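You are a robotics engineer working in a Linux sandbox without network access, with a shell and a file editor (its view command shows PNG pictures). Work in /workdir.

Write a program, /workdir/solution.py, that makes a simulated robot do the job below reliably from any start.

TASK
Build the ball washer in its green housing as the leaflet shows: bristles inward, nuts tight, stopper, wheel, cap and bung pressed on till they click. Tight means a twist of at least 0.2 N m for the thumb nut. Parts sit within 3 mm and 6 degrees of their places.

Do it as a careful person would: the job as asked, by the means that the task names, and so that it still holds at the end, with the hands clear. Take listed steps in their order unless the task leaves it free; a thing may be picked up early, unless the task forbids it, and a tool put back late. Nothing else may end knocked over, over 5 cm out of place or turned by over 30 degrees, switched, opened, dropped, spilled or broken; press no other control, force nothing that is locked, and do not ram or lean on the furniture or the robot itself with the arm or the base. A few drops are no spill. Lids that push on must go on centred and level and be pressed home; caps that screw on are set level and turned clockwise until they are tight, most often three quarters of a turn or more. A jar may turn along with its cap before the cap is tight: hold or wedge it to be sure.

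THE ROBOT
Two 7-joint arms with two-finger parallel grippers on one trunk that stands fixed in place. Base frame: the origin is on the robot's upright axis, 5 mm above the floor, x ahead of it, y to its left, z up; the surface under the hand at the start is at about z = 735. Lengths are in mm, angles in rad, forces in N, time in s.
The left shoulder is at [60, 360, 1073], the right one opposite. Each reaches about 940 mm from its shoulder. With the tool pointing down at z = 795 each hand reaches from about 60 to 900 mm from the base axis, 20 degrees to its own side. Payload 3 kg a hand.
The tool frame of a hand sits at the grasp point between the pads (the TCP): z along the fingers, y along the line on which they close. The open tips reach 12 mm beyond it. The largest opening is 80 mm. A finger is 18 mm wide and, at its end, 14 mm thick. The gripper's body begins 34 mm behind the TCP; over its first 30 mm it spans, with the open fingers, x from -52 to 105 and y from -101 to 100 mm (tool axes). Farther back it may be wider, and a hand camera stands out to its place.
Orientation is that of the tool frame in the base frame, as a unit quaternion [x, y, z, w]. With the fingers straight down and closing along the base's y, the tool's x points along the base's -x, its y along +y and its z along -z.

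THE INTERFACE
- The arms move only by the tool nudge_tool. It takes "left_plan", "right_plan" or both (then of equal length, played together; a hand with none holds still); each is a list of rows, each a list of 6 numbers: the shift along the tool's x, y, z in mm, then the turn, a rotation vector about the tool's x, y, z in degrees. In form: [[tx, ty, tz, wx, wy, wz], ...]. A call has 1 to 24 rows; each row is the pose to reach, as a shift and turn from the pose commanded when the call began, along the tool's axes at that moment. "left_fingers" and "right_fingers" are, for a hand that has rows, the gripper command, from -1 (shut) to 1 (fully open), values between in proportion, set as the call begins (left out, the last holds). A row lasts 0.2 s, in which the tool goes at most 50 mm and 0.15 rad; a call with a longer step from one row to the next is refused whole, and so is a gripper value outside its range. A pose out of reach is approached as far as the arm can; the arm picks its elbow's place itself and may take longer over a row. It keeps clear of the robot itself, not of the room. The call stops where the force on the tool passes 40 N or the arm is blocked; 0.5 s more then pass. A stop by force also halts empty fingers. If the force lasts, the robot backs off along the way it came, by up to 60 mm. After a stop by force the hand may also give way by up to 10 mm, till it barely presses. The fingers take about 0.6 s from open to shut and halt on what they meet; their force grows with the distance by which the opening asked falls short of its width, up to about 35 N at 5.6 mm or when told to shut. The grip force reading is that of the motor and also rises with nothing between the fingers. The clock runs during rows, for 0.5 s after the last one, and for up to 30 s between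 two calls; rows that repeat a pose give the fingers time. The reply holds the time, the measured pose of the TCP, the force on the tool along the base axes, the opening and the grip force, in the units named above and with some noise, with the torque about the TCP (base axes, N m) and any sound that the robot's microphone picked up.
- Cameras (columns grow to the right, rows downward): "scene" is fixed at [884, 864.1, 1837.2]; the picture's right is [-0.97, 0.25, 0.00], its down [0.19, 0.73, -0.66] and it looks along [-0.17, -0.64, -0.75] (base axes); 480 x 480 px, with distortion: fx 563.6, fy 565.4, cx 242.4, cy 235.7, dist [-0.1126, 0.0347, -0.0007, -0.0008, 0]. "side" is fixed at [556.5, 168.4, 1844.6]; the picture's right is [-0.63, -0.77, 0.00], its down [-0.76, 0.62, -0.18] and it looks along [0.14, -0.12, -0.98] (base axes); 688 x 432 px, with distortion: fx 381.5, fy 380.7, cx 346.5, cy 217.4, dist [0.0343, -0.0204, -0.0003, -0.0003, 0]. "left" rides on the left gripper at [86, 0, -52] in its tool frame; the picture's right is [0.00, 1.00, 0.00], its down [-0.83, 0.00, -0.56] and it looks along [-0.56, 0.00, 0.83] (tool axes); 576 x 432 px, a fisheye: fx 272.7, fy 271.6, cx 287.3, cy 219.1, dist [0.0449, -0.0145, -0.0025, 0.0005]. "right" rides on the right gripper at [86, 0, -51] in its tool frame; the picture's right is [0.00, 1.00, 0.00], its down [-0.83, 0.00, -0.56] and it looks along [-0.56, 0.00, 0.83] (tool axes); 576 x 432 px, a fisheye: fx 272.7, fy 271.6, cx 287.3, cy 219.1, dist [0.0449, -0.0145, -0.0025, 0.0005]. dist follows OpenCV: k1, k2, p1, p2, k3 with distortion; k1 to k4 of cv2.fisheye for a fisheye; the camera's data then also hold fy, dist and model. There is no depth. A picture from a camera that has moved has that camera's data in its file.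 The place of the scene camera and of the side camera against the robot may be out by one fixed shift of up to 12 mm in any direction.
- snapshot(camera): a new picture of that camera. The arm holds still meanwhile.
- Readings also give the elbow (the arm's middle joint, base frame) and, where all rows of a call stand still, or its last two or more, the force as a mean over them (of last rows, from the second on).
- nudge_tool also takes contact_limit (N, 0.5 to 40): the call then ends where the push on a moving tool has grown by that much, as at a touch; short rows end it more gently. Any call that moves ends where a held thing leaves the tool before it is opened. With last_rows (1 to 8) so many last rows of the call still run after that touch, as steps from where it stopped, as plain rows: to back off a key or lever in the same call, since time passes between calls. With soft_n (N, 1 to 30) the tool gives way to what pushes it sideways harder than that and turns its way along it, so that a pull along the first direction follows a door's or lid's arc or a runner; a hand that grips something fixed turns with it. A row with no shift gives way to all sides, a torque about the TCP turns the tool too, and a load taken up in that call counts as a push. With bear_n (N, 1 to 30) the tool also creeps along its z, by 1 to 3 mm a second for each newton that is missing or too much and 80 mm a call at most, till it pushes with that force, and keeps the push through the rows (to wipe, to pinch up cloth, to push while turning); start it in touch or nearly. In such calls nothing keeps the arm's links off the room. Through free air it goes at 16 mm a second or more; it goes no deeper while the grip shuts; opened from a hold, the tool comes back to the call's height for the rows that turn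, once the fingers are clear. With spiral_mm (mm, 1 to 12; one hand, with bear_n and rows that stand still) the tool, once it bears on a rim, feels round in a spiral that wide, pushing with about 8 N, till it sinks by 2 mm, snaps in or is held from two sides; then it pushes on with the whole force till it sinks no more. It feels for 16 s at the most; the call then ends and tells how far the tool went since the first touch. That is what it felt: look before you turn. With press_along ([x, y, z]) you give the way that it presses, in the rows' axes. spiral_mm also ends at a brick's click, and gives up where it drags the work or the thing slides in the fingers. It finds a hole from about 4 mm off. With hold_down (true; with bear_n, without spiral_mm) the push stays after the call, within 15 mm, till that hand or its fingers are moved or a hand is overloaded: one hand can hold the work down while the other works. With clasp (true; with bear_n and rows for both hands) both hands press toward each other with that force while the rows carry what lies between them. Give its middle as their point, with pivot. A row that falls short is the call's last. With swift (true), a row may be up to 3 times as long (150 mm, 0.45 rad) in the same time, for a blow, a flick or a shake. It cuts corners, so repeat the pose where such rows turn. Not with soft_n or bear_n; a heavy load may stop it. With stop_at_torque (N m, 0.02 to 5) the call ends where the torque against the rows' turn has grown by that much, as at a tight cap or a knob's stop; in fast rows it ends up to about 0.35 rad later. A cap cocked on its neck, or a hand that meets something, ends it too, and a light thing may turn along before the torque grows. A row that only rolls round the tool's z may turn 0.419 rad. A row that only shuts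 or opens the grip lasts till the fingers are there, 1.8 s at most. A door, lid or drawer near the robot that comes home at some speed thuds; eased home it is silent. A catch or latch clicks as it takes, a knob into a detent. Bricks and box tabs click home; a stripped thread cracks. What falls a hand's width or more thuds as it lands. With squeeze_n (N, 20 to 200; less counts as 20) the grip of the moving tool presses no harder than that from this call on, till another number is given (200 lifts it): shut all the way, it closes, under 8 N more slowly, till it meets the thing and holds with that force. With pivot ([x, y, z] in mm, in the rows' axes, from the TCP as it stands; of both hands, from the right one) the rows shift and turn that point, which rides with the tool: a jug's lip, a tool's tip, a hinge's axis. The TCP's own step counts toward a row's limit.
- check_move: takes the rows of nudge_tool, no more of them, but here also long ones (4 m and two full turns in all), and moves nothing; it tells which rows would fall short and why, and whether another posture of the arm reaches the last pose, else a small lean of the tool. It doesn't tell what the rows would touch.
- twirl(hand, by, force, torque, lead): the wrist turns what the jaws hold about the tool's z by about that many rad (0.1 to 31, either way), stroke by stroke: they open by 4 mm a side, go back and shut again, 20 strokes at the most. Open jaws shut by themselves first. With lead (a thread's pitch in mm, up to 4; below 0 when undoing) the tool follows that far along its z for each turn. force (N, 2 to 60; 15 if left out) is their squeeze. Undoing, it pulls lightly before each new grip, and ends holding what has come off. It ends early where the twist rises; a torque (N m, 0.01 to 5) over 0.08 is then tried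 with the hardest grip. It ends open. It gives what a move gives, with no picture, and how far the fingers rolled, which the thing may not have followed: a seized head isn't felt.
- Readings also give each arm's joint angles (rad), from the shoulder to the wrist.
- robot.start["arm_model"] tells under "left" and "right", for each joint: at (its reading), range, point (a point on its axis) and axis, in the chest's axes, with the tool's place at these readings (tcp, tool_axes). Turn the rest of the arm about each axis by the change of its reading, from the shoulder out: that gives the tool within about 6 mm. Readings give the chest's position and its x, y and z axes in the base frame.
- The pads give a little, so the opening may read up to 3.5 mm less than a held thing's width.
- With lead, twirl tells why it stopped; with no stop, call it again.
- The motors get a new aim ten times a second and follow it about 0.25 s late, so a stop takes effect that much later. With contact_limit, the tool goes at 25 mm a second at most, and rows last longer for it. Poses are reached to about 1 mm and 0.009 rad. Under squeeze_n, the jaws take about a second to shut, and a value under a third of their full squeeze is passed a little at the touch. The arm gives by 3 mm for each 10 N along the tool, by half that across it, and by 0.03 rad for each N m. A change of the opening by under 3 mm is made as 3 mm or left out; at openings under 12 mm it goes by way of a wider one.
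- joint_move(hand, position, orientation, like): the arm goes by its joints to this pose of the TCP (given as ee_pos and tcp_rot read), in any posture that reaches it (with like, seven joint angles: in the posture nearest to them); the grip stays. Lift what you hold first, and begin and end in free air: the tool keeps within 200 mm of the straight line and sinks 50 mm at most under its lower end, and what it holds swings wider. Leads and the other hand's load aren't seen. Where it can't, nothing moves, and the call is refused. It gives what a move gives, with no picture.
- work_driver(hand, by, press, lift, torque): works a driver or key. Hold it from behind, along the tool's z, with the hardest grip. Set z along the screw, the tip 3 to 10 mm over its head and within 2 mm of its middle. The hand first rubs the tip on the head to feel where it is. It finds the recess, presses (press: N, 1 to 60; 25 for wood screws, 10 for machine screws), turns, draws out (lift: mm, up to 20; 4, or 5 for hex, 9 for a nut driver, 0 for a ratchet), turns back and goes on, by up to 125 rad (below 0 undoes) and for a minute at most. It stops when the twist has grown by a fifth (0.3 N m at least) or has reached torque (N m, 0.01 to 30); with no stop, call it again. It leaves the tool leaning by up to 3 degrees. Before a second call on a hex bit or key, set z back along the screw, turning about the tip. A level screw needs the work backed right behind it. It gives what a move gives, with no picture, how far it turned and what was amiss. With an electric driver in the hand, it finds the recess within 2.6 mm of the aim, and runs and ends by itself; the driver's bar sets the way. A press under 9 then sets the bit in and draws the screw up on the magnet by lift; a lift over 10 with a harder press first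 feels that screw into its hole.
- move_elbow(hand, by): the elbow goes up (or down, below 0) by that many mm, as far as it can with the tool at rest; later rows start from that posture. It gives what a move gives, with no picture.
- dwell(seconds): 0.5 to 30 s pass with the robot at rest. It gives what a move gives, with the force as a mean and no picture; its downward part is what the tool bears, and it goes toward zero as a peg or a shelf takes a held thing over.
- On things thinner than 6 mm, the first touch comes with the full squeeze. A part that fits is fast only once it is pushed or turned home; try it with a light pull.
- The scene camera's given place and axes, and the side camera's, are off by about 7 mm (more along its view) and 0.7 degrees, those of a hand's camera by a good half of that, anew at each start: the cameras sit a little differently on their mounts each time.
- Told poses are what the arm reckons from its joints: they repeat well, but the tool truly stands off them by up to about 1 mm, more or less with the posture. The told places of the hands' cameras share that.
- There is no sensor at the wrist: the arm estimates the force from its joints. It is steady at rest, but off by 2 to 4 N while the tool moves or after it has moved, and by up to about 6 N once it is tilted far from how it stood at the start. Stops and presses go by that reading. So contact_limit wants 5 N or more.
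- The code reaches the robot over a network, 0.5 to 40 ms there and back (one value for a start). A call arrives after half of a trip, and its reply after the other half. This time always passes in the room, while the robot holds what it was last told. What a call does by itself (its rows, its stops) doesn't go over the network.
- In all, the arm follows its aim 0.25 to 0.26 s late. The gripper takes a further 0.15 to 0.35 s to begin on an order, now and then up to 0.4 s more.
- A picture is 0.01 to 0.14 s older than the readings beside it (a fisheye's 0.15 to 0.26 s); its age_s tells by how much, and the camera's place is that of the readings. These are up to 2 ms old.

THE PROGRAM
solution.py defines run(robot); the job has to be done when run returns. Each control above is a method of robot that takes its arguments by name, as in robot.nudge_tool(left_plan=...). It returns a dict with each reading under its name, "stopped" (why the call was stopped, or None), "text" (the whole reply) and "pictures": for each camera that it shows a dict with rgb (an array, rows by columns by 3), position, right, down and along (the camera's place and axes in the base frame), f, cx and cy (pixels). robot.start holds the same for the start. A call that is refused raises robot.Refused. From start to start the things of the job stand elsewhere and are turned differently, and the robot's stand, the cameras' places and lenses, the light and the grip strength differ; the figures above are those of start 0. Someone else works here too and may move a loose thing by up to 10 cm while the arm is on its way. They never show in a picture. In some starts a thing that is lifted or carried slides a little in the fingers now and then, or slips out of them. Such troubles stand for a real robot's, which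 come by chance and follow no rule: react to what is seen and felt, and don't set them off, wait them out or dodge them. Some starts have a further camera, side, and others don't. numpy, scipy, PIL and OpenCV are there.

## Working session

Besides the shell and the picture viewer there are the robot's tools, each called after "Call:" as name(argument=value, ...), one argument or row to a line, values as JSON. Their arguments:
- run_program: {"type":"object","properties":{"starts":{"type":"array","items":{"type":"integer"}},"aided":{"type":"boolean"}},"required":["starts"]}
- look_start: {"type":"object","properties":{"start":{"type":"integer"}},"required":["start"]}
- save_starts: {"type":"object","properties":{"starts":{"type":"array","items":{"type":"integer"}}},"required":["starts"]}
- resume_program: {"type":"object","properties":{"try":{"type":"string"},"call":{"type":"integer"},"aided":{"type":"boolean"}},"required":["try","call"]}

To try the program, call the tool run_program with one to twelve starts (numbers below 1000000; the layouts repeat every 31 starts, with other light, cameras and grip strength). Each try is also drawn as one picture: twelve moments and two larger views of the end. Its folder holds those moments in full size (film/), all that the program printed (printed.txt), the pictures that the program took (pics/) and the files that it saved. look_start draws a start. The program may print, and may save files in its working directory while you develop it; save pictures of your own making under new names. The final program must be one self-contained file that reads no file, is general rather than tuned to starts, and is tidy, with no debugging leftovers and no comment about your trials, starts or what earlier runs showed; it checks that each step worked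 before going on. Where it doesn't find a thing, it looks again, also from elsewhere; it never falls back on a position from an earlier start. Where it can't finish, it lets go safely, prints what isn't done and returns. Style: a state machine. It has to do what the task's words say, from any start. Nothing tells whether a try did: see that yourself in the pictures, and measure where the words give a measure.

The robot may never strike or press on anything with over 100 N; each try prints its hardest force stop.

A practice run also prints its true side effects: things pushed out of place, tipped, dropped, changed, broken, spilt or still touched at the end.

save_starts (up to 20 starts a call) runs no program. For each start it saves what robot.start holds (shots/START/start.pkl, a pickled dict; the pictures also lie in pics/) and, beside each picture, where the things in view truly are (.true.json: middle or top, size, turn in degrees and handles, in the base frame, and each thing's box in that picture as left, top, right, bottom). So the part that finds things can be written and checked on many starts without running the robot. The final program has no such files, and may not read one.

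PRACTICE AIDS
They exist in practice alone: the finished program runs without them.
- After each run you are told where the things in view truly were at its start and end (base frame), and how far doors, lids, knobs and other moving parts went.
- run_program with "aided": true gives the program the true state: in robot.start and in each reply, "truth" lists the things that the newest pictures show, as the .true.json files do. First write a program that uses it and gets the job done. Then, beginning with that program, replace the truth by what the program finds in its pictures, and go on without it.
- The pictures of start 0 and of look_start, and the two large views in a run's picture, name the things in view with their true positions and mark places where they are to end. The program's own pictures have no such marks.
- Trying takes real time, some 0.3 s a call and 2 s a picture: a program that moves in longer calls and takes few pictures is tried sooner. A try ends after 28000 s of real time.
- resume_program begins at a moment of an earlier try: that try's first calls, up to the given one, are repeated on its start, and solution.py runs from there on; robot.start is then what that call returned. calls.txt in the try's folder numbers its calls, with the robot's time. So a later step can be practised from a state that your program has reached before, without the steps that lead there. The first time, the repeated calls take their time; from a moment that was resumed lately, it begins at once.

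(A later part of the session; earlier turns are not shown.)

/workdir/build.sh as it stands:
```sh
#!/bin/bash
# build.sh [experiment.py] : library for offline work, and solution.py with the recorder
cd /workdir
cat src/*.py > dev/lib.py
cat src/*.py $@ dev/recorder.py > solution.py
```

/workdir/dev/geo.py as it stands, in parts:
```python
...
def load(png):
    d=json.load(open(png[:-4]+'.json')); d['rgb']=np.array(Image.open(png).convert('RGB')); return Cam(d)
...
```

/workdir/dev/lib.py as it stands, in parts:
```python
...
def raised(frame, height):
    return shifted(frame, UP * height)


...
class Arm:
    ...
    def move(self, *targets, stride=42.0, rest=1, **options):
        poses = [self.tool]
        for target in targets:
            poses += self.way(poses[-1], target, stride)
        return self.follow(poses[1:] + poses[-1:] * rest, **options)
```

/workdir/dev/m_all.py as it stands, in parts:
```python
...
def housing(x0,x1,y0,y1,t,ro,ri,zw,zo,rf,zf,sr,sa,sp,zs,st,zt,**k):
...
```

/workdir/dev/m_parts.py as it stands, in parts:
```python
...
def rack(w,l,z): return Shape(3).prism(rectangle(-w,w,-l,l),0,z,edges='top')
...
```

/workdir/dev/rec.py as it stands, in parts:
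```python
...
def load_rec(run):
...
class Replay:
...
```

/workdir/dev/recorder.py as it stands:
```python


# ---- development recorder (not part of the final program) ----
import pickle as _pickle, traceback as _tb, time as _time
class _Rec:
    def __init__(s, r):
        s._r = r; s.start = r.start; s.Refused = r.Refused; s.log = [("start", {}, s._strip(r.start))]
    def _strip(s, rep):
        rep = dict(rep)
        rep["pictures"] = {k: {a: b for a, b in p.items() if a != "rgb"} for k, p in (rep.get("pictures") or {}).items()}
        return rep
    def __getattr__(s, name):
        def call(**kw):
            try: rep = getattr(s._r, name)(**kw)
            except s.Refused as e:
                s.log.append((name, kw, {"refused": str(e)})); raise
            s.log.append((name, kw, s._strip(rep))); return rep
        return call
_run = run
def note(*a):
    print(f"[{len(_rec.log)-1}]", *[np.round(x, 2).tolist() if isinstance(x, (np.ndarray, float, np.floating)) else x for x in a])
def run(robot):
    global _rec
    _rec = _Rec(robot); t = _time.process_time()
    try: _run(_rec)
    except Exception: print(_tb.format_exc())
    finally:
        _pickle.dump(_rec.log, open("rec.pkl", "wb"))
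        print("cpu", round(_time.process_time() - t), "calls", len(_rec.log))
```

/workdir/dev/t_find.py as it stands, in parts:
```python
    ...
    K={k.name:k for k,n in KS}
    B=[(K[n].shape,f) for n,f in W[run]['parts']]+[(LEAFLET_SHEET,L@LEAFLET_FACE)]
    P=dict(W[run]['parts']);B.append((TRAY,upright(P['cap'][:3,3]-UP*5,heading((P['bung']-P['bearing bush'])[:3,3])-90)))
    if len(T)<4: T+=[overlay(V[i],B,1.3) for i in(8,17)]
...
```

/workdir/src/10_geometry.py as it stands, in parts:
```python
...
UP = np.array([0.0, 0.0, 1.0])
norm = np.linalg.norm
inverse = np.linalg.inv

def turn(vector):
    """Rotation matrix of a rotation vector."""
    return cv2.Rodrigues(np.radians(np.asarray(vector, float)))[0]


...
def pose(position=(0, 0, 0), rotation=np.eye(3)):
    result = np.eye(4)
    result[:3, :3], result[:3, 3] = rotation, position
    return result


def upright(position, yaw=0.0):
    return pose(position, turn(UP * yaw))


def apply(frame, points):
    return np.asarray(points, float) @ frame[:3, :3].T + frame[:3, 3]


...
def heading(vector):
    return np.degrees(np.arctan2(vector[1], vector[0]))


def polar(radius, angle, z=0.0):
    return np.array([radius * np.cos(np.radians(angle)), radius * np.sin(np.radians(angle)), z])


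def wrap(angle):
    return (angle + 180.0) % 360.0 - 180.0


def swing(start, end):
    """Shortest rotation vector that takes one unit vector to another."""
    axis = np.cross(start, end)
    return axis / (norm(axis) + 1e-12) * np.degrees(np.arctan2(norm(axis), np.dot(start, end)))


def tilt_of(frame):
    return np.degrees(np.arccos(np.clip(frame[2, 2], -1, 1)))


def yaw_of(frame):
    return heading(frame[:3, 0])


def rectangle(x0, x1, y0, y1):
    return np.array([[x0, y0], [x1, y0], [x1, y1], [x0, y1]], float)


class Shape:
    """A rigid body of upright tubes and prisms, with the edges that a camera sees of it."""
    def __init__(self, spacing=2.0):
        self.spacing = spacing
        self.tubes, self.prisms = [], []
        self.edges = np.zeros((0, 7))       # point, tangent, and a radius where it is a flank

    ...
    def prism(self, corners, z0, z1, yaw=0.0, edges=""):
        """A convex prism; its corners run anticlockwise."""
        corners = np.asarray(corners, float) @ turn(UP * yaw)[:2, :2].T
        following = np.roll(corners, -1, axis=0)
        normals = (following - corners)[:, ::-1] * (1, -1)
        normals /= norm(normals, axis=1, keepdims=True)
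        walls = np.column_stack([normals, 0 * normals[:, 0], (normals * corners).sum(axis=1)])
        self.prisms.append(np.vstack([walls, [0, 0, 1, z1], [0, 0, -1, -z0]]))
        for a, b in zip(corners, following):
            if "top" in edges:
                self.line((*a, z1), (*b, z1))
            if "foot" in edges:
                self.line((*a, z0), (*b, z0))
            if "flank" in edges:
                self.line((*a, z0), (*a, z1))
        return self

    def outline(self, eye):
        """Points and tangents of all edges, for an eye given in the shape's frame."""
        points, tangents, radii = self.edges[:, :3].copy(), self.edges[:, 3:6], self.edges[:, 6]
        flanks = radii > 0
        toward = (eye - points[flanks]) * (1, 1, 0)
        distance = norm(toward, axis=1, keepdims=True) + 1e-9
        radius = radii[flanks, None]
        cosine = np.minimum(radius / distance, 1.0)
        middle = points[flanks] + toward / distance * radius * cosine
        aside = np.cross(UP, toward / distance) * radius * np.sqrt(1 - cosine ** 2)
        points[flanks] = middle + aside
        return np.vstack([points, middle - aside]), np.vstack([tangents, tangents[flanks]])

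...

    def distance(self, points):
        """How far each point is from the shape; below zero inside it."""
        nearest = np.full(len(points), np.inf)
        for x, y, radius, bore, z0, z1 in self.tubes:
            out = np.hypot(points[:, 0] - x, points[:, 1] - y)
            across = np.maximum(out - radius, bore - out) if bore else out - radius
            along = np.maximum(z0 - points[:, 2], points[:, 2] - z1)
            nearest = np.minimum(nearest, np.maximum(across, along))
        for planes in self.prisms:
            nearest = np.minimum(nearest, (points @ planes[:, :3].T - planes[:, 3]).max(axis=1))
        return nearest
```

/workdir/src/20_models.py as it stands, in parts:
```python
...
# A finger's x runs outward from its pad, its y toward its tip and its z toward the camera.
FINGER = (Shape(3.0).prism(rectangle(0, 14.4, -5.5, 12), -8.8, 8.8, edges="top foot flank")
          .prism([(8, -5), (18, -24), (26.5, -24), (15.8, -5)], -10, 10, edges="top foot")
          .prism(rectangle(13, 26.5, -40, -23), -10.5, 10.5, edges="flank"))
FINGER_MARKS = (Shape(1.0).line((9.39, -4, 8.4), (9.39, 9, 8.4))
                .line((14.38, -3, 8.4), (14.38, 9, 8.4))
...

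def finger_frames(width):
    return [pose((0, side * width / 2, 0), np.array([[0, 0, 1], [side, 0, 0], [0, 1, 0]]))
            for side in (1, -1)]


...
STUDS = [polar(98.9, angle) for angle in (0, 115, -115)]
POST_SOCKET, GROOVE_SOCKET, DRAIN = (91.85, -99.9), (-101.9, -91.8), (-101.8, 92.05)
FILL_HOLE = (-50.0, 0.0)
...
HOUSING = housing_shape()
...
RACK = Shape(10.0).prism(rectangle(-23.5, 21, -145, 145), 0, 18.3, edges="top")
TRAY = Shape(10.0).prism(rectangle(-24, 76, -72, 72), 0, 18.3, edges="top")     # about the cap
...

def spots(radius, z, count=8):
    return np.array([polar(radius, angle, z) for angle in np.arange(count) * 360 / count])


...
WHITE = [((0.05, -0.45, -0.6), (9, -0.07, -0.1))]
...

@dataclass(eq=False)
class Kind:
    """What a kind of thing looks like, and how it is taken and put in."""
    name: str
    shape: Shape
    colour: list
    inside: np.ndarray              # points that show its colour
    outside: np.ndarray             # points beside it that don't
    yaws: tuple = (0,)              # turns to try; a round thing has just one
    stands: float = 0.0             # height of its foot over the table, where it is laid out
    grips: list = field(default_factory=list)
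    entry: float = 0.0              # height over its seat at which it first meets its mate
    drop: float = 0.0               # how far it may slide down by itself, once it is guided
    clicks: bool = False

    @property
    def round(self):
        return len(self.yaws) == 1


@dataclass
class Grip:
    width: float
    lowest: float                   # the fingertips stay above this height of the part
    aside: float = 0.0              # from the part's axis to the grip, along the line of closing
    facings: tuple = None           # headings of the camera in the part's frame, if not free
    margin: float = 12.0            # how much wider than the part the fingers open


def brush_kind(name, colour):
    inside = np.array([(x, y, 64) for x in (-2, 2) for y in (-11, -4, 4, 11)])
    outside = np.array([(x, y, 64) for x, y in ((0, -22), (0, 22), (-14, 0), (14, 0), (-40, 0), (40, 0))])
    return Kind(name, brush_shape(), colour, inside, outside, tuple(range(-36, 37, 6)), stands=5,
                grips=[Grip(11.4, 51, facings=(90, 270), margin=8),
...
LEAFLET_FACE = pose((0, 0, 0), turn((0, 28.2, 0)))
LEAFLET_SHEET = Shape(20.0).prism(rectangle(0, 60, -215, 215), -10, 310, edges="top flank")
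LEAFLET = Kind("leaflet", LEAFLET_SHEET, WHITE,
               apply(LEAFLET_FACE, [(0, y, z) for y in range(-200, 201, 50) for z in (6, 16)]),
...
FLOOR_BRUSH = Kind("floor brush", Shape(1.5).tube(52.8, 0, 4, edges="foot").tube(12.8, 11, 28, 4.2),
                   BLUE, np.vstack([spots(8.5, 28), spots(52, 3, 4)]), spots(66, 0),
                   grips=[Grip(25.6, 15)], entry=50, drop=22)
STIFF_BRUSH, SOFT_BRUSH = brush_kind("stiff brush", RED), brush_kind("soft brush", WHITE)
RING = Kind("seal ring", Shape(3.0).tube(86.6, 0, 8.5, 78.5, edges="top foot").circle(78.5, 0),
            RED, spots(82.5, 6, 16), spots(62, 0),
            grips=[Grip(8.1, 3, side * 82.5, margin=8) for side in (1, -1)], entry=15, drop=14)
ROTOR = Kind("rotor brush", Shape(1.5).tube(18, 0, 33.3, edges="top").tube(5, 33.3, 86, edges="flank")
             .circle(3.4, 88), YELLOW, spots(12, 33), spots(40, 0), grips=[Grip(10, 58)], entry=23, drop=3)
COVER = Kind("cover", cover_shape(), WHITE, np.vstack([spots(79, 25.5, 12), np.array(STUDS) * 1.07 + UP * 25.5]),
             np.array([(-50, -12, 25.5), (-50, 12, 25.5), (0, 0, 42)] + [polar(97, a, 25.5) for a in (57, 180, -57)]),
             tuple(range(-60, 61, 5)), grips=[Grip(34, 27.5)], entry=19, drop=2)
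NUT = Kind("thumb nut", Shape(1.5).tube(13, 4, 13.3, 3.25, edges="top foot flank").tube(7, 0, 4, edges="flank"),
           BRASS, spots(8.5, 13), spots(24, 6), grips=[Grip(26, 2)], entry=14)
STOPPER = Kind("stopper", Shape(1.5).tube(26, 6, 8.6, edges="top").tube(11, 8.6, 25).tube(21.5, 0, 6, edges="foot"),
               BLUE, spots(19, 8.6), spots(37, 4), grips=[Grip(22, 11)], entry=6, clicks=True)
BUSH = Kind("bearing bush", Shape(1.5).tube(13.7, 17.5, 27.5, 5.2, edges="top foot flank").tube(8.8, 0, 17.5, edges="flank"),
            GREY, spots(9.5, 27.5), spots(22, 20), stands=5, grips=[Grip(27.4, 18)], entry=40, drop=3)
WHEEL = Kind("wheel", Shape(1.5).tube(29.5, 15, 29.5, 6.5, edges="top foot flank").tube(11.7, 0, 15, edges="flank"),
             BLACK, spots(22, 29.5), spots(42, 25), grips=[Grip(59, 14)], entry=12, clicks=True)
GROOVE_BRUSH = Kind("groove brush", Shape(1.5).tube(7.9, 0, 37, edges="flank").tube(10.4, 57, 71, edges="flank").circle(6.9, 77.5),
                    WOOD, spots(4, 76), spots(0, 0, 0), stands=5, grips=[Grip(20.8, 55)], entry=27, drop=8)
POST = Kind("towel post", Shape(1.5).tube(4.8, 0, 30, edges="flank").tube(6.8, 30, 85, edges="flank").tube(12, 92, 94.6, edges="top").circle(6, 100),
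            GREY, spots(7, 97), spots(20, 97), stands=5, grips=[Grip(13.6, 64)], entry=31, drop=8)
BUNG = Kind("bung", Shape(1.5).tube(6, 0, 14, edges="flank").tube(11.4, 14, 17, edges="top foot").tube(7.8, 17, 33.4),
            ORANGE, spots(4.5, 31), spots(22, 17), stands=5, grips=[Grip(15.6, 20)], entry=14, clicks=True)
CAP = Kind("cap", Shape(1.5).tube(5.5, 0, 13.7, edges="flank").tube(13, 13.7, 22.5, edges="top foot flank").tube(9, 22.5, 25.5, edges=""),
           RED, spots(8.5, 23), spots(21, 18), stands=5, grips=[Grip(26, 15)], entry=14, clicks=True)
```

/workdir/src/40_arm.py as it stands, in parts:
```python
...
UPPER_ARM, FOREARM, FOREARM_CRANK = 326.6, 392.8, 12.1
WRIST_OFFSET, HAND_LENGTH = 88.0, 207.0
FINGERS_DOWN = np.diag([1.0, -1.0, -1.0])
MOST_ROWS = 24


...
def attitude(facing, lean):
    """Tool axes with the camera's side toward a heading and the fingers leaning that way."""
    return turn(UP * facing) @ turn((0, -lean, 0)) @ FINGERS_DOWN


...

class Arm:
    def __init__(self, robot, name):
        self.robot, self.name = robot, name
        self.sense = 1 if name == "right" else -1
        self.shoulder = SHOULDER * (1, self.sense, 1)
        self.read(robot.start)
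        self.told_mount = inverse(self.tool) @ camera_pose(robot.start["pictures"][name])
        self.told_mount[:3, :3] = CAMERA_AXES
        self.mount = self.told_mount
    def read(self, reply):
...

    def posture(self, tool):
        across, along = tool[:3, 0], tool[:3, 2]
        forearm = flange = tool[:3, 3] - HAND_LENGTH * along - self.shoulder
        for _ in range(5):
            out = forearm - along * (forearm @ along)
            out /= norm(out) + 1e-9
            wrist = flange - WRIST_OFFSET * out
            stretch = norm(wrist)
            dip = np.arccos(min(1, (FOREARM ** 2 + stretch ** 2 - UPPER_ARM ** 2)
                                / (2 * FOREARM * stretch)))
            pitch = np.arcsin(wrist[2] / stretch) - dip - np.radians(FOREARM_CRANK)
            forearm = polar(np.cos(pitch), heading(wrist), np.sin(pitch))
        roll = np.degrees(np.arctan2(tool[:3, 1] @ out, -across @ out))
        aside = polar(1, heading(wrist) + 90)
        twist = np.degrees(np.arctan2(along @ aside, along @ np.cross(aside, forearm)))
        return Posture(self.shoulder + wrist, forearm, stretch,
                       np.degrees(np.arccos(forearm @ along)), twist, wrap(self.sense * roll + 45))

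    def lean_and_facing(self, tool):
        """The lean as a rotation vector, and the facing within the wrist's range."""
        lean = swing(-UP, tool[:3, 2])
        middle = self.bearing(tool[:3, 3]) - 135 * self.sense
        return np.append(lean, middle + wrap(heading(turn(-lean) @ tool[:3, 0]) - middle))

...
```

```bash
cd /workdir && python - <<'E'
s=open('src/10_geometry.py').read()
s=s[:s.index('    def distance(self, points):')].rstrip()+'\n\n'
s=s.replace("self.tubes, self.prisms = [], []","self.tubes, self.prisms, self.plans = [], [], []")
s=s.replace("        for a, b in zip(corners, following):","        self.plans.append((corners, z1))\n        for a, b in zip(corners, following):")
s=s.replace('''    def outline(self, eye):''','''    @property
    def height(self):
        return self.edges[:, 2].max()

    def outline(self, eye):''')
open('src/10_geometry.py','w').write(s)
s=open('src/20_models.py').read()
a=s.index('FINGER = ');b=s.index('FINGER_MARKS')
s=s[:a]+'''FINGER = (Shape().prism(rectangle(0, 14.4, -5.5, 11.5), -8.8, 8.8)
          .prism([(8, -5), (18, -24), (26.5, -24), (15.8, -5)], -10, 10)
          .prism(rectangle(13, 26.5, -40, -23), -10.5, 10.5))
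'''+s[b:]
a=s.index('PALM = ');b=s.index('\n\ndef finger_frames')
s=s[:a]+'''PALM = Shape().prism(rectangle(-24, 24, -101, 101), -100, -34)
PAD_MIDDLE, PAD_HALF, TIP = 3.2, 8.8, 12.0


def box_skin(xs, ys, zs, spacing):
    """Points on the faces of a box."""
    lines = [np.linspace(low, high, int((high - low) / spacing) + 2) for low, high in (xs, ys, zs)]
    points = np.stack(np.meshgrid(*lines), axis=-1).reshape(-1, 3)
    return points[((points == points.min(axis=0)) | (points == points.max(axis=0))).any(axis=1)]


FINGER_SKIN = np.vstack([box_skin((0, 14.4), (-5, TIP), (-PAD_HALF, PAD_HALF), 3),
                         [(15.5 + 1.1 * k, -5 - 1.9 * k, z) for k in range(11) for z in range(-10, 11, 4)]])
HAND_SKIN = np.vstack([box_skin((-22, 22), (-101, 101), (-55, -34), 9),
                       box_skin((-31, 31), (-101, 101), (-100, -58), 12),
                       box_skin((-52, -22), (-18, 18), (-80, -38), 9),
                       box_skin((60, 110), (-20, 20), (-85, -38), 9),
                       box_skin((-50, 85), (-45, 45), (-160, -95), 15)])
'''+s[b:]
s=s.replace('''LEAFLET_SHEET = Shape(20.0).prism(rectangle(0, 60, -215, 215), -10, 310, edges="top flank")
LEAFLET = Kind("leaflet", LEAFLET_SHEET, WHITE,''','''LEAFLET = Kind("leaflet", leaflet_shape(), WHITE,''')
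s=s.replace('''def spots(''','''def leaflet_shape():
    """The leaning card, as a flight of steps."""
    shape = Shape()
    for step in range(27):
        shape.prism(rectangle(5.4 * step, 160, -218, 218), 10 * step, 10 * step + 10)
    return shape


def spots(''')
s+='''
# The leaflet's steps: what goes in, and where its frame comes to lie in that of the housing.
COVER_SEAT = 59.5
COVER_TOP = COVER_SEAT + 25.5
STEPS = [
    (FLOOR_BRUSH, [upright((0, 0, 8))]),
    (STIFF_BRUSH, [upright(polar(67, angle, 8), angle) for angle in (30, 150, -90)]),
    (SOFT_BRUSH, [upright(polar(67, angle, 8), angle) for angle in (-30, 90, -150)]),
    (RING, [upright((0, 0, 50.5))]),
    (ROTOR, [upright((0, 0, 36))]),
    (COVER, [upright((0, 0, COVER_SEAT))]),
    (NUT, [upright(stud + UP * COVER_TOP) for stud in STUDS]),
    (STOPPER, [upright((*FILL_HOLE, COVER_TOP - 6))]),
    (BUSH, [upright((0, 0, 84))]),
    (WHEEL, [upright((0, 0, 111.5))]),
    (GROOVE_BRUSH, [upright((*GROOVE_SOCKET, 8))]),
    (POST, [upright((*POST_SOCKET, 8))]),
    (BUNG, [upright((*DRAIN, 14.6))]),
    (CAP, [upright((0, 0, 127.3))]),
]

'''
open('src/20_models.py','w').write(s)
s=open('src/40_arm.py').read()
a=s.index('@dataclass\nclass Posture');b=s.index('class Arm:')
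s=s[:a]+s[b:]
a=s.index('    def posture(');b=s.index('    def lean_and_facing')
s=s[:a]+'''    def posture(self, tools):
        """Wrist, forearm and wrist hinge for a stack of tool poses, with the elbow up."""
        along = tools[:, :3, 2]
        forearm = flange = tools[:, :3, 3] - HAND_LENGTH * along - self.shoulder
        aside = unit(np.cross(UP, flange))
        for _ in range(4):
            hinge = np.cross(unit(forearm), along)
            hinge = hinge * np.sign(dot(hinge, aside))[:, None] + 0.15 * aside
            wrist = flange - WRIST_OFFSET * unit(np.cross(along, hinge))
            stretch = norm(wrist, axis=1, keepdims=True)
            dip = np.radians(FOREARM_CRANK) + np.arccos(np.minimum(
                1, (FOREARM ** 2 + stretch ** 2 - UPPER_ARM ** 2) / (2 * FOREARM * stretch)))
            forearm = np.cos(dip) * unit(wrist) + np.sin(dip) * unit(np.cross(aside, wrist))
        return wrist + self.shoulder, forearm, unit(hinge)

    def strain(self, tools):
        """How awkward each of a stack of tool poses is; infinite where it is out of reach."""
        wrist, forearm, hinge = self.posture(tools)
        across, closing, along = np.moveaxis(tools[:, :3, :3], -1, 0)
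        out = np.cross(along, hinge)
        stretch = norm(wrist - self.shoulder, axis=1)
        roll = np.degrees(np.arctan2(dot(closing, out), -dot(across, out)))
        roll = np.abs(wrap(self.sense * roll + 45))
        bend = np.degrees(np.arctan2(dot(forearm, out), dot(forearm, along)))
        skew = np.degrees(np.abs(dot(along, unit(np.cross(UP, wrist - self.shoulder)))))
        strain = (0.002 * roll + 0.03 * skew + 0.06 * np.maximum(0, stretch - 695)
                  + 0.05 * np.maximum(0, roll - 135) + 0.04 * np.maximum(0, 10 - bend))
        return np.where((stretch < 715) & (roll < 165) & (bend > -24) & (skew < 25), strain, np.inf)

    def skin(self, tool):
        """Points on the hand, without its fingers, and under the wrist and forearm."""
        wrist, forearm, hinge = self.posture(tool[None])
        return np.vstack([apply(tool, HAND_SKIN),
                          wrist + WRIST_SKIN @ np.vstack([forearm, hinge, UP])])

'''+s[b:]
s=s.replace('''MOST_ROWS = 24
''','''WRIST_SKIN = np.array([(along, aside, -58 if along < 20 else -35) for along in range(-160, 41, 12)
                       for aside in range(-96, 97, 12)], float)
MOST_ROWS = 24
''')
open('src/40_arm.py','w').write(s)
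s=open('src/10_geometry.py').read()
s=s.replace('''def turn(vector):''','''def dot(first, second):
    return (first * second).sum(axis=-1)


def unit(vectors):
    return vectors / (norm(vectors, axis=-1, keepdims=True) + 1e-12)


def turn(vector):''',1).replace("axis / (norm(axis) + 1e-12) *","unit(axis) *")
open('src/10_geometry.py','w').write(s)
E
cat > src/50_plan.py <<'E'

# ----------------------------------------------------------------------------------------------
# Planning: which arm takes a part, and how
# ----------------------------------------------------------------------------------------------

LEANS = (-15, -8, 0, 8, 15, 20, 25, 30, 35, 40, 44, 48)
FACINGS = np.arange(0, 360, 7.5)


class Relief:
    """A map of how high things stand on the table, each widened by a margin."""
    CORNER, CELLS, SCALE = np.array([250.0, -850.0]), (3400, 2000), 2.0

    def __init__(self, bodies, table, margin):
        self.table = table
        self.tenths = np.zeros(self.CELLS, np.uint16)
        patches = []
        for shape, frame in bodies:
            if tilt_of(frame) > 10:
                points = apply(frame, shape.edges[:, :3])
                patches += [(point[2] + radius, [point], radius + 2, False)
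                            for point, radius in zip(points, shape.edges[:, 6])]
                continue
            for x, y, radius, bore, _, top in shape.tubes:
                middle = (radius + bore) / 2 if bore > 20 else 0
                patches.append((frame[2, 3] + top, apply(frame, spots(middle, 0, 60) + (x, y, 0)),
                                radius - middle, False))
            for corners, top in shape.plans:
                patches.append((frame[2, 3] + top, apply(frame, np.pad(corners, ((0, 0), (0, 1)))), 0, True))
        for top, line, girth, filled in sorted(patches, key=lambda patch: patch[0]):
            cells = np.int32((np.array(line)[:, :2] - self.CORNER) * self.SCALE * 16)
            value = max(0.0, 10 * (top - table))
            thickness = max(1, int(2 * (girth + margin) * self.SCALE))
            cv2.polylines(self.tenths, [cells], True, value, thickness, shift=4)
            if filled:
                cv2.fillConvexPoly(self.tenths, cells, value, shift=4)

    def room(self, points):
        """How far the points could sink."""
        column, row = np.int32((points[:, :2] - self.CORNER) * self.SCALE + 0.5).T
        heights = self.tenths[row.clip(0, self.CELLS[0] - 1), column.clip(0, self.CELLS[1] - 1)]
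        return (points[:, 2] - heights / 10).min() - self.table


class Site:
    """The room that a hand has round one part."""

    def __init__(self, bodies, own, table):
        self.for_fingers = Relief(bodies, table, 0.0)
        self.for_hand = Relief(bodies + own, table, 4.0)
        self.for_ease = Relief(bodies + own, table, 12.0)

    def lack(self, arm, tool, opening):
        """How much higher the hand has to stay, and how much higher it would like to."""
        fingers = np.vstack([apply(tool @ frame, FINGER_SKIN) for frame in finger_frames(opening)])
        skin = arm.skin(tool)
        return (max(0.0, 0.8 - self.for_fingers.room(fingers), 3 - self.for_hand.room(skin)),
                max(0.0, 8 - self.for_ease.room(skin)))

    def costs(self, arm, tools, opening, drop=0.0, rise=100.0):
        """How bad each of a stack of tool poses is; infinite where it can't be taken."""
        higher = tools.copy()
        higher[:, 2, 3] += rise
        costs = np.maximum(arm.strain(tools), arm.strain(higher))
        for index in np.flatnonzero(np.isfinite(costs)):
            must, wish = self.lack(arm, tools[index], opening)
            costs[index] += np.inf if must > drop else 0.1 * must + 0.1 * np.clip(wish - must, 0, 10)
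        return costs


def grasp_pose(frame, grip, facing, lean):
    """The tool's pose with its pads on an upright part."""
    axes = attitude(facing, lean)
    height = grip.lowest + PAD_HALF * (abs(axes[2, 0]) + abs(axes[2, 2]))
    return pose(frame[:3, 3] + UP * height + axes @ (0, grip.aside, -PAD_MIDDLE), axes)


@dataclass
class Plan:
    cost: float
    arm: Arm = None
    grip: Grip = None
    lean: float = 0.0
    pick_facing: float = 0.0
    place_facing: float = 0.0


def ratings(arms, kind, frame, site, drop=0.0):
    """For each arm, grip and lean, the facings at a part's frame and what each costs."""
    table = {}
    for (number, grip), lean in itertools.product(enumerate(kind.grips), LEANS):
        if abs(lean) <= grip.most_lean:
            facings = np.add(grip.facings or FACINGS, yaw_of(frame))
            tools = np.array([grasp_pose(frame, grip, facing, lean) for facing in facings])
            for arm in arms:
                table[arm, number, lean] = facings, site.costs(arm, tools, grip.opening, drop)
    return table


def best_plan(kind, picks, places):
    """The cheapest way to carry a part between two rated frames in one grip."""
    best = Plan(np.inf)
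    for (arm, number, lean), (pick_facings, pick_costs) in picks.items():
        place_facings, place_costs = places[arm, number, lean]
        if kind.round:
            pick, place = np.argmin(pick_costs), np.argmin(place_costs)
        else:
            pick = place = np.argmin(pick_costs + place_costs)
        cost = pick_costs[pick] + place_costs[place] + 0.05 * abs(lean)
        if cost < best.cost:
            best = Plan(cost, arm, kind.grips[number], lean, pick_facings[pick], place_facings[place])
    return best

E
python - <<'E'
s=open('/workdir/src/20_models.py').read()
s=s.replace('''the fingers open
''','''the fingers open
    most_lean: float = 90.0

    @property
    def opening(self):
        return self.width + self.margin
''').replace("Grip(8.1, 3, side * 82.5, margin=8)","Grip(8.1, 4, side * 82.5, margin=8, most_lean=10)")
open('/workdir/src/20_models.py','w').write(s)
s=open('/workdir/dev/t_find.py').read()
s=s.replace("P['bung']-P['bearing bush']","P['bung']-P['cap']").replace("(LEAFLET_SHEET,L@LEAFLET_FACE)","(Shape(9).prism(rectangle(0,1,-215,215),0,300,edges='foot flank'),L@LEAFLET_FACE)")
open('/workdir/dev/t_find.py','w').write(s)
E
./build.sh exp/survey.py; cd dev; python t_find.py >/dev/null; cat > t_plan.py <<'E'
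from rec import *
import time
W=pickle.load(open('worlds.pkl','rb'));PA=pickle.load(open('parts_all.pkl','rb'))
K={k.name:k for k,_ in STEPS}
for run,w in W.items():
    R=Replay(run);arms=[Arm(R,n) for n in('left','right')];H=w['H'];z=H[2,3];t=time.time()
    P=dict(w['parts']);tray=upright(P['cap'][:3,3]-UP*5,heading((P['bung']-P['cap'])[:3,3])-90)
    parts=[[K[n],f] for n,f in w['parts'] if n not in('bearing bush','towel post','soft brush')]+[[{'bush':BUSH,'post':POST,'groove':GROOVE_BRUSH,'white':SOFT_BRUSH}[k],f] for k,f in PA[run] if k in('bush','post','groove','white')]
    B=[f for k,f in parts if k in(SOFT_BRUSH,STIFF_BRUSH)];c=np.mean([f[:3,3] for f in B],0);d=np.linalg.svd([f[:3,3]-c for f in B])[2][0];rack=upright(c-UP*5,heading(d*np.sign(d[1]))-90)
    for p in parts:
        if p[0] in(SOFT_BRUSH,STIFF_BRUSH): p[1]=rack@upright((0,(round(apply(inverse(rack),p[1][:3,3])[1]/47+.5)-.5)*47,5))
    fix=[(HOUSING,H),(TRAY,tray),(RACK,rack),(LEAFLET.shape,w['L'])];out=run[-7:]
    for k,seats in STEPS:
        todo=[p for p in parts if p[0] is k]
        for s in seats:
            best=None
            for p in todo:
                o=fix+[(q[0].shape,q[1]) for q in parts if q is not p]
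                a=ratings(arms,k,p[1],Site(o,[(k.shape,p[1])],z));b=ratings(arms,k,H@s,Site(o,[(k.shape,H@s)],z),k.drop)
                pl=best_plan(k,a,b)
                if best is None or pl.cost<best[0].cost: best=pl,p,a,b
            pl,p,a,b=best;todo=[q for q in todo if q is not p];p[1]=H@s
            ok=lambda t:{n:sorted({l for (ar,g,l),(f,c) in t.items() if ar.name==n and np.isfinite(c).any()}) for n in('left','right')}
            out+=f" {k.name[:3]}:{pl.arm.name[0]}{pl.lean}/{wrap(pl.pick_facing):.0f}/{wrap(pl.place_facing):.0f}({pl.cost:.0f})" if pl.arm else f"\n   FAIL {k.name} {s[:2,3].round()} {ok(a)} {ok(b)}\n"
    print(out,round(time.time()-t))
E
python t_plan.py
```

```text
_start0 flo:l-8/172/129(3) sti:r20/-8/24(2) sti:r0/172/-36(1) sti:r0/-98/174(1) sof:r-15/-98/-126(2) sof:r-15/172/-96(2) sof:r0/-98/114(1) sea:r0/-128/-103(1) rot:r0/-143/-111(0) cov:l-15/136/152(1) thu:r30/-165/17(2) thu:l0/90/114(0) thu:r0/-135/-118(0) sto:r-8/172/-148(1) bea:r-15/-138/-156(1) whe:r0/-143/-111(0) gro:l0/117/92(0) tow:r15/42/-6(1) bun:l-15/-15/122(1) cap:r0/-90/-111(0) 12
start30 flo:l-15/165/137(3) sti:r25/-2/24(3) sti:r0/178/-36(1) sti:r0/-92/174(1) sof:r-15/-92/-126(3) sof:r15/-92/-6(4) sof:r0/88/-66(1) sea:r0/-128/-103(1) rot:r-8/180/-156(1) cov:l20/-2/-13(2) thu:r35/-120/17(4) thu:l0/165/114(0) thu:r0/-128/-118(0) sto:r30/-8/17(2) bea:r-15/-140/-156(1) whe:r-8/-143/-156(1) gro:l0/122/92(0) tow:r44/40/47(5) bun:l-15/150/122(1) cap:l-15/142/152(1) 11
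start12 flo:l-15/165/131(4) sti:r-8/169/-161(1) sti:r0/169/-41(1) sti:r0/-101/169(1) sof:r0/-101/-131(1) sof:r0/169/-101(1) sof:r0/-11/-161(1) sea:r0/-127/-109(1) rot:r0/-150/-116(0) cov:l35/-14/-11(3) thu:r-15/-7/-161(1) thu:r0/-120/-109(0) thu:r0/-127/-116(0) sto:r0/-150/-116(0) bea:r8/10/-161(1) whe:r0/-150/-116(0) gro:r0/-95/-116(0) tow:r-15/-140/-124(1) bun:l-15/143/116(1) cap:r0/-90/-116(0) 13
start16 flo:l8/-173/38(2) sti:l30/-13/16(4) sti:l8/-13/136(1) sti:r-8/-103/166(2) sof:l25/-13/-44(5)
   FAIL soft brush [ 0. 67.] {'left': [20, 25, 30, 35, 40, 44, 48], 'right': [-15, -8, 0, 8, 15, 20, 25, 30, 35, 40, 44, 48]} {'left': [-15, -8, 0, 8, 15, 20, 25, 30, 35], 'right': []}
 sof:r0/-13/-164(1) sea:r0/-120/-52(1) rot:r25/180/23(2) cov:l30/-2/1(2) thu:l40/-15/-22(5) thu:l0/90/121(0) thu:r0/-113/-112(0) sto:r-15/180/-149(1) bea:l8/20/-22(1) whe:l-8/128/158(1) gro:l0/125/83(0)
   FAIL towel post [  92. -100.] {'left': [-15, -8, 0, 8, 15, 20, 25, 30, 35, 40, 44], 'right': []} {'left': [], 'right': [20, 25, 30, 35, 40, 44, 48]}
 bun:l-15/-180/113(1) cap:l-8/172/158(1) 12
start18 flo:l0/150/64(0) sti:l0/91/124(1) sti:r0/-179/-26(1) sti:r0/-89/-176(1) sof:l30/1/-26(4) sof:r20/-89/4(4) sof:r0/-89/124(1) sea:r0/-113/-94(1) rot:r-15/180/-146(1) cov:l0/128/124(0) thu:l-15/135/161(1) thu:l0/97/116(0) thu:r0/-128/-109(0) sto:r20/-0/34(2) bea:l8/35/154(1) whe:r-15/-0/-146(1) gro:l0/125/101(0) tow:l25/177/-19(2) bun:l-15/0/131(1) cap:l0/128/116(0) 13
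start21 flo:l-8/180/127(3) sti:r-15/178/-158(2) sti:r0/178/-38(1) sti:r0/-92/172(1) sof:r-8/-92/-128(2) sof:r-15/178/-98(2) sof:r0/-2/-158(1) sea:r0/-128/-105(1) rot:r0/-143/-113(0) cov:l35/-7/7(3) thu:r25/-173/15(2) thu:l0/90/112(0) thu:r0/-127/-113(0) sto:r-8/172/-150(1) bea:r-15/-136/-158(1) whe:r0/-143/-113(0) gro:l0/119/90(0) tow:r25/37/-23(2) bun:l-15/142/120(1) cap:r-8/-135/-150(1) 13
start23 flo:l-15/172/131(4) sti:r-15/171/-162(2) sti:r0/171/-42(1) sti:r0/-99/168(1) sof:r0/-99/-132(1) sof:r0/171/-102(1) sof:r0/171/18(1) sea:r0/-128/-109(1) rot:r0/-143/-117(0) cov:l30/-7/-4(2) thu:r-15/7/-162(1) thu:r0/-128/-109(0) thu:r0/-135/-117(0) sto:r0/-150/-109(0) bea:r8/12/-124(1) whe:r0/-150/-117(0) gro:r0/-101/-117(0) tow:r20/34/-19(2) bun:l-15/150/116(1) cap:r-8/-135/-154(1) 13
_start4 flo:l35/30/-45(8) sti:r-8/169/-165(1) sti:r0/169/-45(1) sti:r0/-101/165(1) sof:r0/-101/-135(1) sof:r0/169/-105(1) sof:r0/169/15(1) sea:r0/-135/-112(1) rot:r0/-158/-120(0) cov:l35/-23/-22(5) thu:r15/-173/8(1) thu:r0/-143/-112(0) thu:r0/-135/-120(0) sto:r-15/165/-157(1) bea:r8/26/-142(1) whe:r0/-150/-120(0) gro:r0/-102/-120(0) tow:r-15/-139/-127(1) bun:l-15/158/113(1) cap:r0/-98/-120(0) 12
_start7 flo:l0/158/71(0) sti:l0/104/131(1) sti:l0/14/161(1) sti:r-15/-76/-169(3) sof:l-15/-166/161(2)
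   FAIL soft brush [ 0. 67.] {'left': [30, 35, 40], 'right': [-15, -8, 0, 8, 15, 20, 25, 30, 35, 40]} {'left': [-15, -8, 0, 8, 15, 20, 25, 30], 'right': []}
 sof:r-8/14/-139(1) sea:r0/-68/-72(2) rot:r25/7/33(2) cov:l0/138/176(0) thu:l-8/135/168(1) thu:l0/97/123(0) thu:l0/97/116(0) sto:r30/7/41(2) bea:l8/44/161(1) whe:r30/-173/33(2) gro:l0/134/108(0) tow:l15/-174/-12(1) bun:l-15/7/138(1) cap:l0/135/123(0) 13
_start8 flo:l0/157/68(0) sti:l0/93/128(1) sti:l8/3/158(1) sti:r-15/-87/-172(3) sof:l-15/-177/158(3)
   FAIL soft brush [ 0. 67.] {'left': [35], 'right': [-15, -8, 0, 8, 15, 20, 25, 30, 40]} {'left': [-15, -8, 0, 8, 15, 20, 25, 30], 'right': []}
 sof:r-8/3/-142(1) sea:r0/-105/-74(2) rot:r30/-8/38(2) cov:l0/128/128(0) thu:l-8/150/166(1) thu:l0/105/128(0) thu:l0/105/113(0) sto:r-15/-165/-142(2) bea:l15/46/166(1) whe:l25/-45/-14(2) gro:l0/136/106(0) tow:l20/-179/-14(1) bun:l-15/7/136(1) cap:l0/135/121(0) 13
```

```bash
cd /workdir && cat > exp/touch.py <<'E'
def run(robot):
    a=Arm(robot,'left');z=735
    a.move(pose((700,505,1000),attitude(180,0)),opening=20)
    for facing,lean,x in ((185,0,740),(185,-12,740),(185,-25,800),(185,-40,800),(15,0,740),(15,25,760),(15,45,800),(15,54,860),(15,60,860)):
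        R=attitude(facing,lean);t=pose((x,505,0),R)
        low=min(apply(t,HAND_SKIN)[:,2].min(),apply(t@finger_frames(20)[0],FINGER_SKIN)[:,2].min())
        t=raised(t,z-low)
        a.move(raised(t,130));a.move(raised(t,12),rest=3);f0=a.force;p0=a.tool;out=[]
        for k in range(14):
            a.move(raised(a.tool,-2),rest=3)
            out.append((round(a.tool[2,3]-z,1),round((a.force-f0)[2],1)))
            if abs((a.force-f0)[2])>14: break
        note(facing,lean,'model',-low,'cmd',p0[2,3]-z-2*(k+1),np.array(out[-6:]),a.force-f0,(a.tool-p0)[:2,3])
        a.move(raised(t,130))
E
./build.sh exp/touch.py
```

```text
(no output)
```

Call:
run_program(
  starts=[0],
  aided=true,
)

```text
start 0: the program ran to its end; ended at 180 s after 129 calls; force stops 1, the hardest at 40 N; side effects: none; picture: runs/009_start0/film.png
truly, at the start (base frame, mm): floor brush middle [687.0, 342.0, 749.0], turned -103.0 degrees; stiff brush middle [672.0, -232.0, 772.0], turned -98.0 degrees; soft brush middle [659.0, -325.0, 772.0], turned -98.0 degrees; stiff brush middle [665.0, -278.0, 772.0], turned -98.0 degrees; soft brush middle [652.0, -372.0, 772.0], turned -98.0 degrees; stiff brush middle [639.0, -465.0, 772.0], turned -98.0 degrees; soft brush middle [646.0, -418.0, 772.0], turned -98.0 degrees; rotor brush middle [762.0, -459.0, 779.0], turned -105.0 degrees; seal ring middle [822.0, -322.0, 739.0], turned -95.0 degrees; washer cover middle [875.0, 222.0, 756.0], turned -112.0 degrees; bearing bush middle [631.0, 119.0, 754.0], turned -78.0 degrees; towel post middle [663.0, 209.0, 790.0], turned -78.0 degrees; groove brush middle [678.0, 136.0, 779.0], turned -78.0 degrees; thumb nut middle [592.0, -159.0, 742.0], turned -77.0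 degrees; thumb nut middle [559.0, -215.0, 742.0], turned -80.0 degrees; thumb nut middle [579.0, -367.0, 742.0], turned -128.0 degrees
truly, at the end (base frame, mm): floor brush middle [687.0, 342.0, 749.0], turned -103.0 degrees; stiff brush middle [672.0, -232.0, 772.0], turned -98.0 degrees; soft brush middle [659.0, -325.0, 772.0], turned -98.0 degrees; stiff brush middle [665.0, -278.0, 772.0], turned -98.0 degrees; soft brush middle [652.0, -372.0, 772.0], turned -98.0 degrees; stiff brush middle [639.0, -465.0, 772.0], turned -98.0 degrees; soft brush middle [646.0, -418.0, 772.0], turned -98.0 degrees; rotor brush middle [762.0, -459.0, 779.0], turned -105.0 degrees; seal ring middle [822.0, -322.0, 739.0], turned -95.0 degrees; washer cover middle [875.0, 222.0, 756.0], turned -112.0 degrees; bearing bush middle [631.0, 119.0, 754.0], turned -78.0 degrees; towel post middle [663.0, 209.0, 790.0], turned -78.0 degrees; groove brush middle [678.0, 136.0, 779.0], turned -78.0 degrees; thumb nut middle [592.0, -159.0, 742.0], turned -77.0 degrees; thumb nut middle [559.0, -215.0, 742.0], turned -80.0 degrees; thumb nut middle [579.0, -367.0, 742.0], turned -128.0 degrees
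[13] 185 0 model 12.0 cmd 3.9 [[14.3, 1.4], [12.9, 2.0], [12.9, 5.3], [12.9, 9.1], [12.9, 12.9], [12.9, 16.7]] [-7.49, -1.0, 16.71] [0.2, -0.2]
[25] 185 -12 model 13.57 cmd 7.9 [[18.0, -0.1], [15.9, 0.8], [14.4, 2.2], [14.3, 7.0], [14.3, 10.8], [14.3, 14.5]] [-6.87, 0.2, 14.47] [0.0, -0.2]
[38] 185 -25 model 14.59 cmd 6.5 [[17.1, 0.7], [15.3, 2.8], [15.3, 5.8], [15.3, 9.1], [15.3, 12.4], [15.3, 15.6]] [-7.32, -0.7, 15.65] [0.3, 0.2]
[55] 185 -40 model 41.6 cmd 25.6 [[36.1, -1.5], [33.8, -1.0], [32.4, -0.5], [30.3, -1.2], [28.4, 0.6], [26.5, -0.1]] [-0.75, 0.98, -0.1] [0.0, 0.3]
[68] 15 0 model 12.0 cmd 5.5 [[15.6, 1.8], [13.6, 2.9], [12.5, 4.5], [12.5, 9.1], [12.5, 13.0], [12.5, 16.7]] [-6.54, -1.49, 16.72] [0.1, 0.0]
[81] 15 25 model 14.59 cmd 6.0 [[17.0, 2.3], [15.1, 1.6], [15.1, 4.7], [15.0, 8.2], [15.0, 11.6], [15.0, 15.2]] [-3.52, -1.2, 15.16] [0.2, 0.1]
[94] 15 45 model 14.71 cmd 7.5 [[16.9, -1.2], [15.5, -0.6], [15.1, 3.3], [15.1, 7.4], [15.1, 11.0], [15.1, 14.3]] [-5.11, 0.64, 14.3] [0.1, -0.3]
[111] 15 54 model 19.73 cmd 4.6 [[21.6, -1.0], [21.3, 0.6], [21.8, 0.3], [22.6, 0.6], [23.1, 0.1], [24.2, -0.6]] [0.92, -0.21, -0.63] [6.5, -0.1]
[128] 15 60 model 26.03 cmd 13.7 [[51.0, 9.8], [49.1, 11.3], [47.1, 10.8], [45.2, 10.7], [44.3, 9.1], [44.8, 9.2]] [0.73, -2.58, 9.24] [6.6, -0.7]
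cpu 0 calls 130
```

```bash
cd /workdir/dev && cat > calls.py <<'E'
# calls.py run from to [-j]
import sys
from rec import *
L=load_rec(sys.argv[1])
for i in range(int(sys.argv[2]),min(len(L),int(sys.argv[3])+1)):
    n,kw,r=L[i]
    if n=='snapshot': print(i,'snap',kw['camera']);continue
    if 'refused' in r: print(i,n,r);continue
    h=kw.get('hand') or ('left' if 'left_plan' in kw else 'right')
    o={k:(round(v,2) if isinstance(v,float) else v) for k,v in kw.items() if not k.endswith('_plan') and k!='hand'}
    if h+'_ee_pos' not in r: print(i,n,r['text'][:200]);continue
    rows=kw.get(h+'_plan',[[0]*6])
    extra={k:v for k,v in r.items() if not k.startswith(('left','right','chest')) and k not in('clock','text','pictures','truth') and v}
    print(i,n[:5],h[0],len(rows),np.round(rows[-1],1).tolist(),o or '',r[h+'_ee_pos'],'F',r[h+'_contact_force'],'w',r[h+'_width'],np.degrees(r[h+'_joint angles']).round().astype(int).tolist() if '-j' in sys.argv else '',r[h+'_moment'] if '-m' in sys.argv else '',extra or '')
E
python calls.py 009_start0 96 115 -j | sed -n '1,3p;9,11p;17,20p'
```

```text
96 nudge l 3 [49.2, 16.3, 31.8, -0.1, 9.1, -0.1]  [860.3, 504.9, 883.7] F [1.1, -0.7, 2.9] w 19.7 [6, 57, -31, 85, -43, -19, -115]  
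97 nudge l 6 [-94.4, -1.1, 69.0, -0.0, 0.3, 0.6]  [860.0, 505.5, 767.6] F [-0.7, 0.0, 1.4] w 19.7 [9, 77, -39, 75, -30, -24, -115]  
98 nudge l 4 [-1.6, -0.0, 1.2, 0.0, -0.0, -0.0]  [860.0, 505.5, 765.4] F [0.4, -1.4, 2.4] w 19.7 [9, 77, -39, 75, -30, -24, -115]  
104 nudge l 4 [-1.6, -0.0, 1.2, 0.0, -0.0, -0.0]  [860.3, 505.0, 754.7] F [0.3, -0.5, 1.4] w 19.7 [9, 79, -39, 73, -28, -24, -114]  
105 nudge l 4 [-1.6, 0.0, 1.2, -0.0, -0.0, 0.0]  [861.1, 504.8, 755.5] F [-0.3, 0.1, 0.9] w 19.7 [9, 79, -39, 73, -28, -24, -114]  
106 nudge l 4 [-1.6, 0.0, 1.2, -0.0, -0.0, 0.0]  [862.3, 505.1, 756.6] F [-0.6, -1.5, 0.1] w 19.7 [9, 79, -39, 72, -28, -24, -114]  {'stopped': 'stopped in row 2 (left hand): the arm was blocked (forearm on something outside); the commanded pose is now the measured one', 'hardest press of base, trunk or arm so far': '32 N', 'stops so far': 1, 'stopped in row 2 (left hand)': 'the arm was blocked (forearm on something outside); the commanded pose is now the measured one'}
112 nudge l 4 [99.4, -1.4, -77.0, 0.1, -1.2, -0.2]  [860.1, 505.0, 883.7] F [0.2, -0.1, 1.9] w 19.7 [7, 58, -33, 85, -45, -20, -112]  {'hardest press of base, trunk or arm so far': '36 N', 'stops so far': 4}
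113 nudge l 2 [5.9, -0.0, -4.4, 0.2, 5.9, -0.0]  [860.8, 505.6, 890.4] F [0.9, -1.3, 1.1] w 19.7 [16, 65, -46, 87, -32, -28, -113]  {'hardest press of base, trunk or arm so far': '36 N', 'stops so far': 4}
114 nudge l 6 [-101.8, 0.5, 58.5, -0.2, 0.3, 0.0]  [860.3, 504.6, 776.7] F [0.2, -3.6, 3.5] w 19.7 [16, 82, -48, 76, -18, -30, -114]  {'stopped': 'stopped in row 5 (left hand): the force on the tool passed its limit at 40 N (the readings are from after the stop); the commanded pose is now the measured one', 'hardest press of base, trunk or arm so far': '36 N', 'stops so far': '5, the hardest at 40 N', 'stopped in row 5 (left hand)': 'the force on the tool passed its limit at 40 N (the readings are from after the stop); the commanded pose is now the measured one'}
115 nudge l 4 [-1.7, 0.0, 1.0, -0.0, -0.0, -0.0]  [860.7, 505.1, 777.1] F [-1.0, -1.7, 2.4] w 19.7 [16, 82, -48, 76, -18, -30, -114]  {'hardest press of base, trunk or arm so far': '36 N', 'stops so far': '5, the hardest at 40 N'}
```

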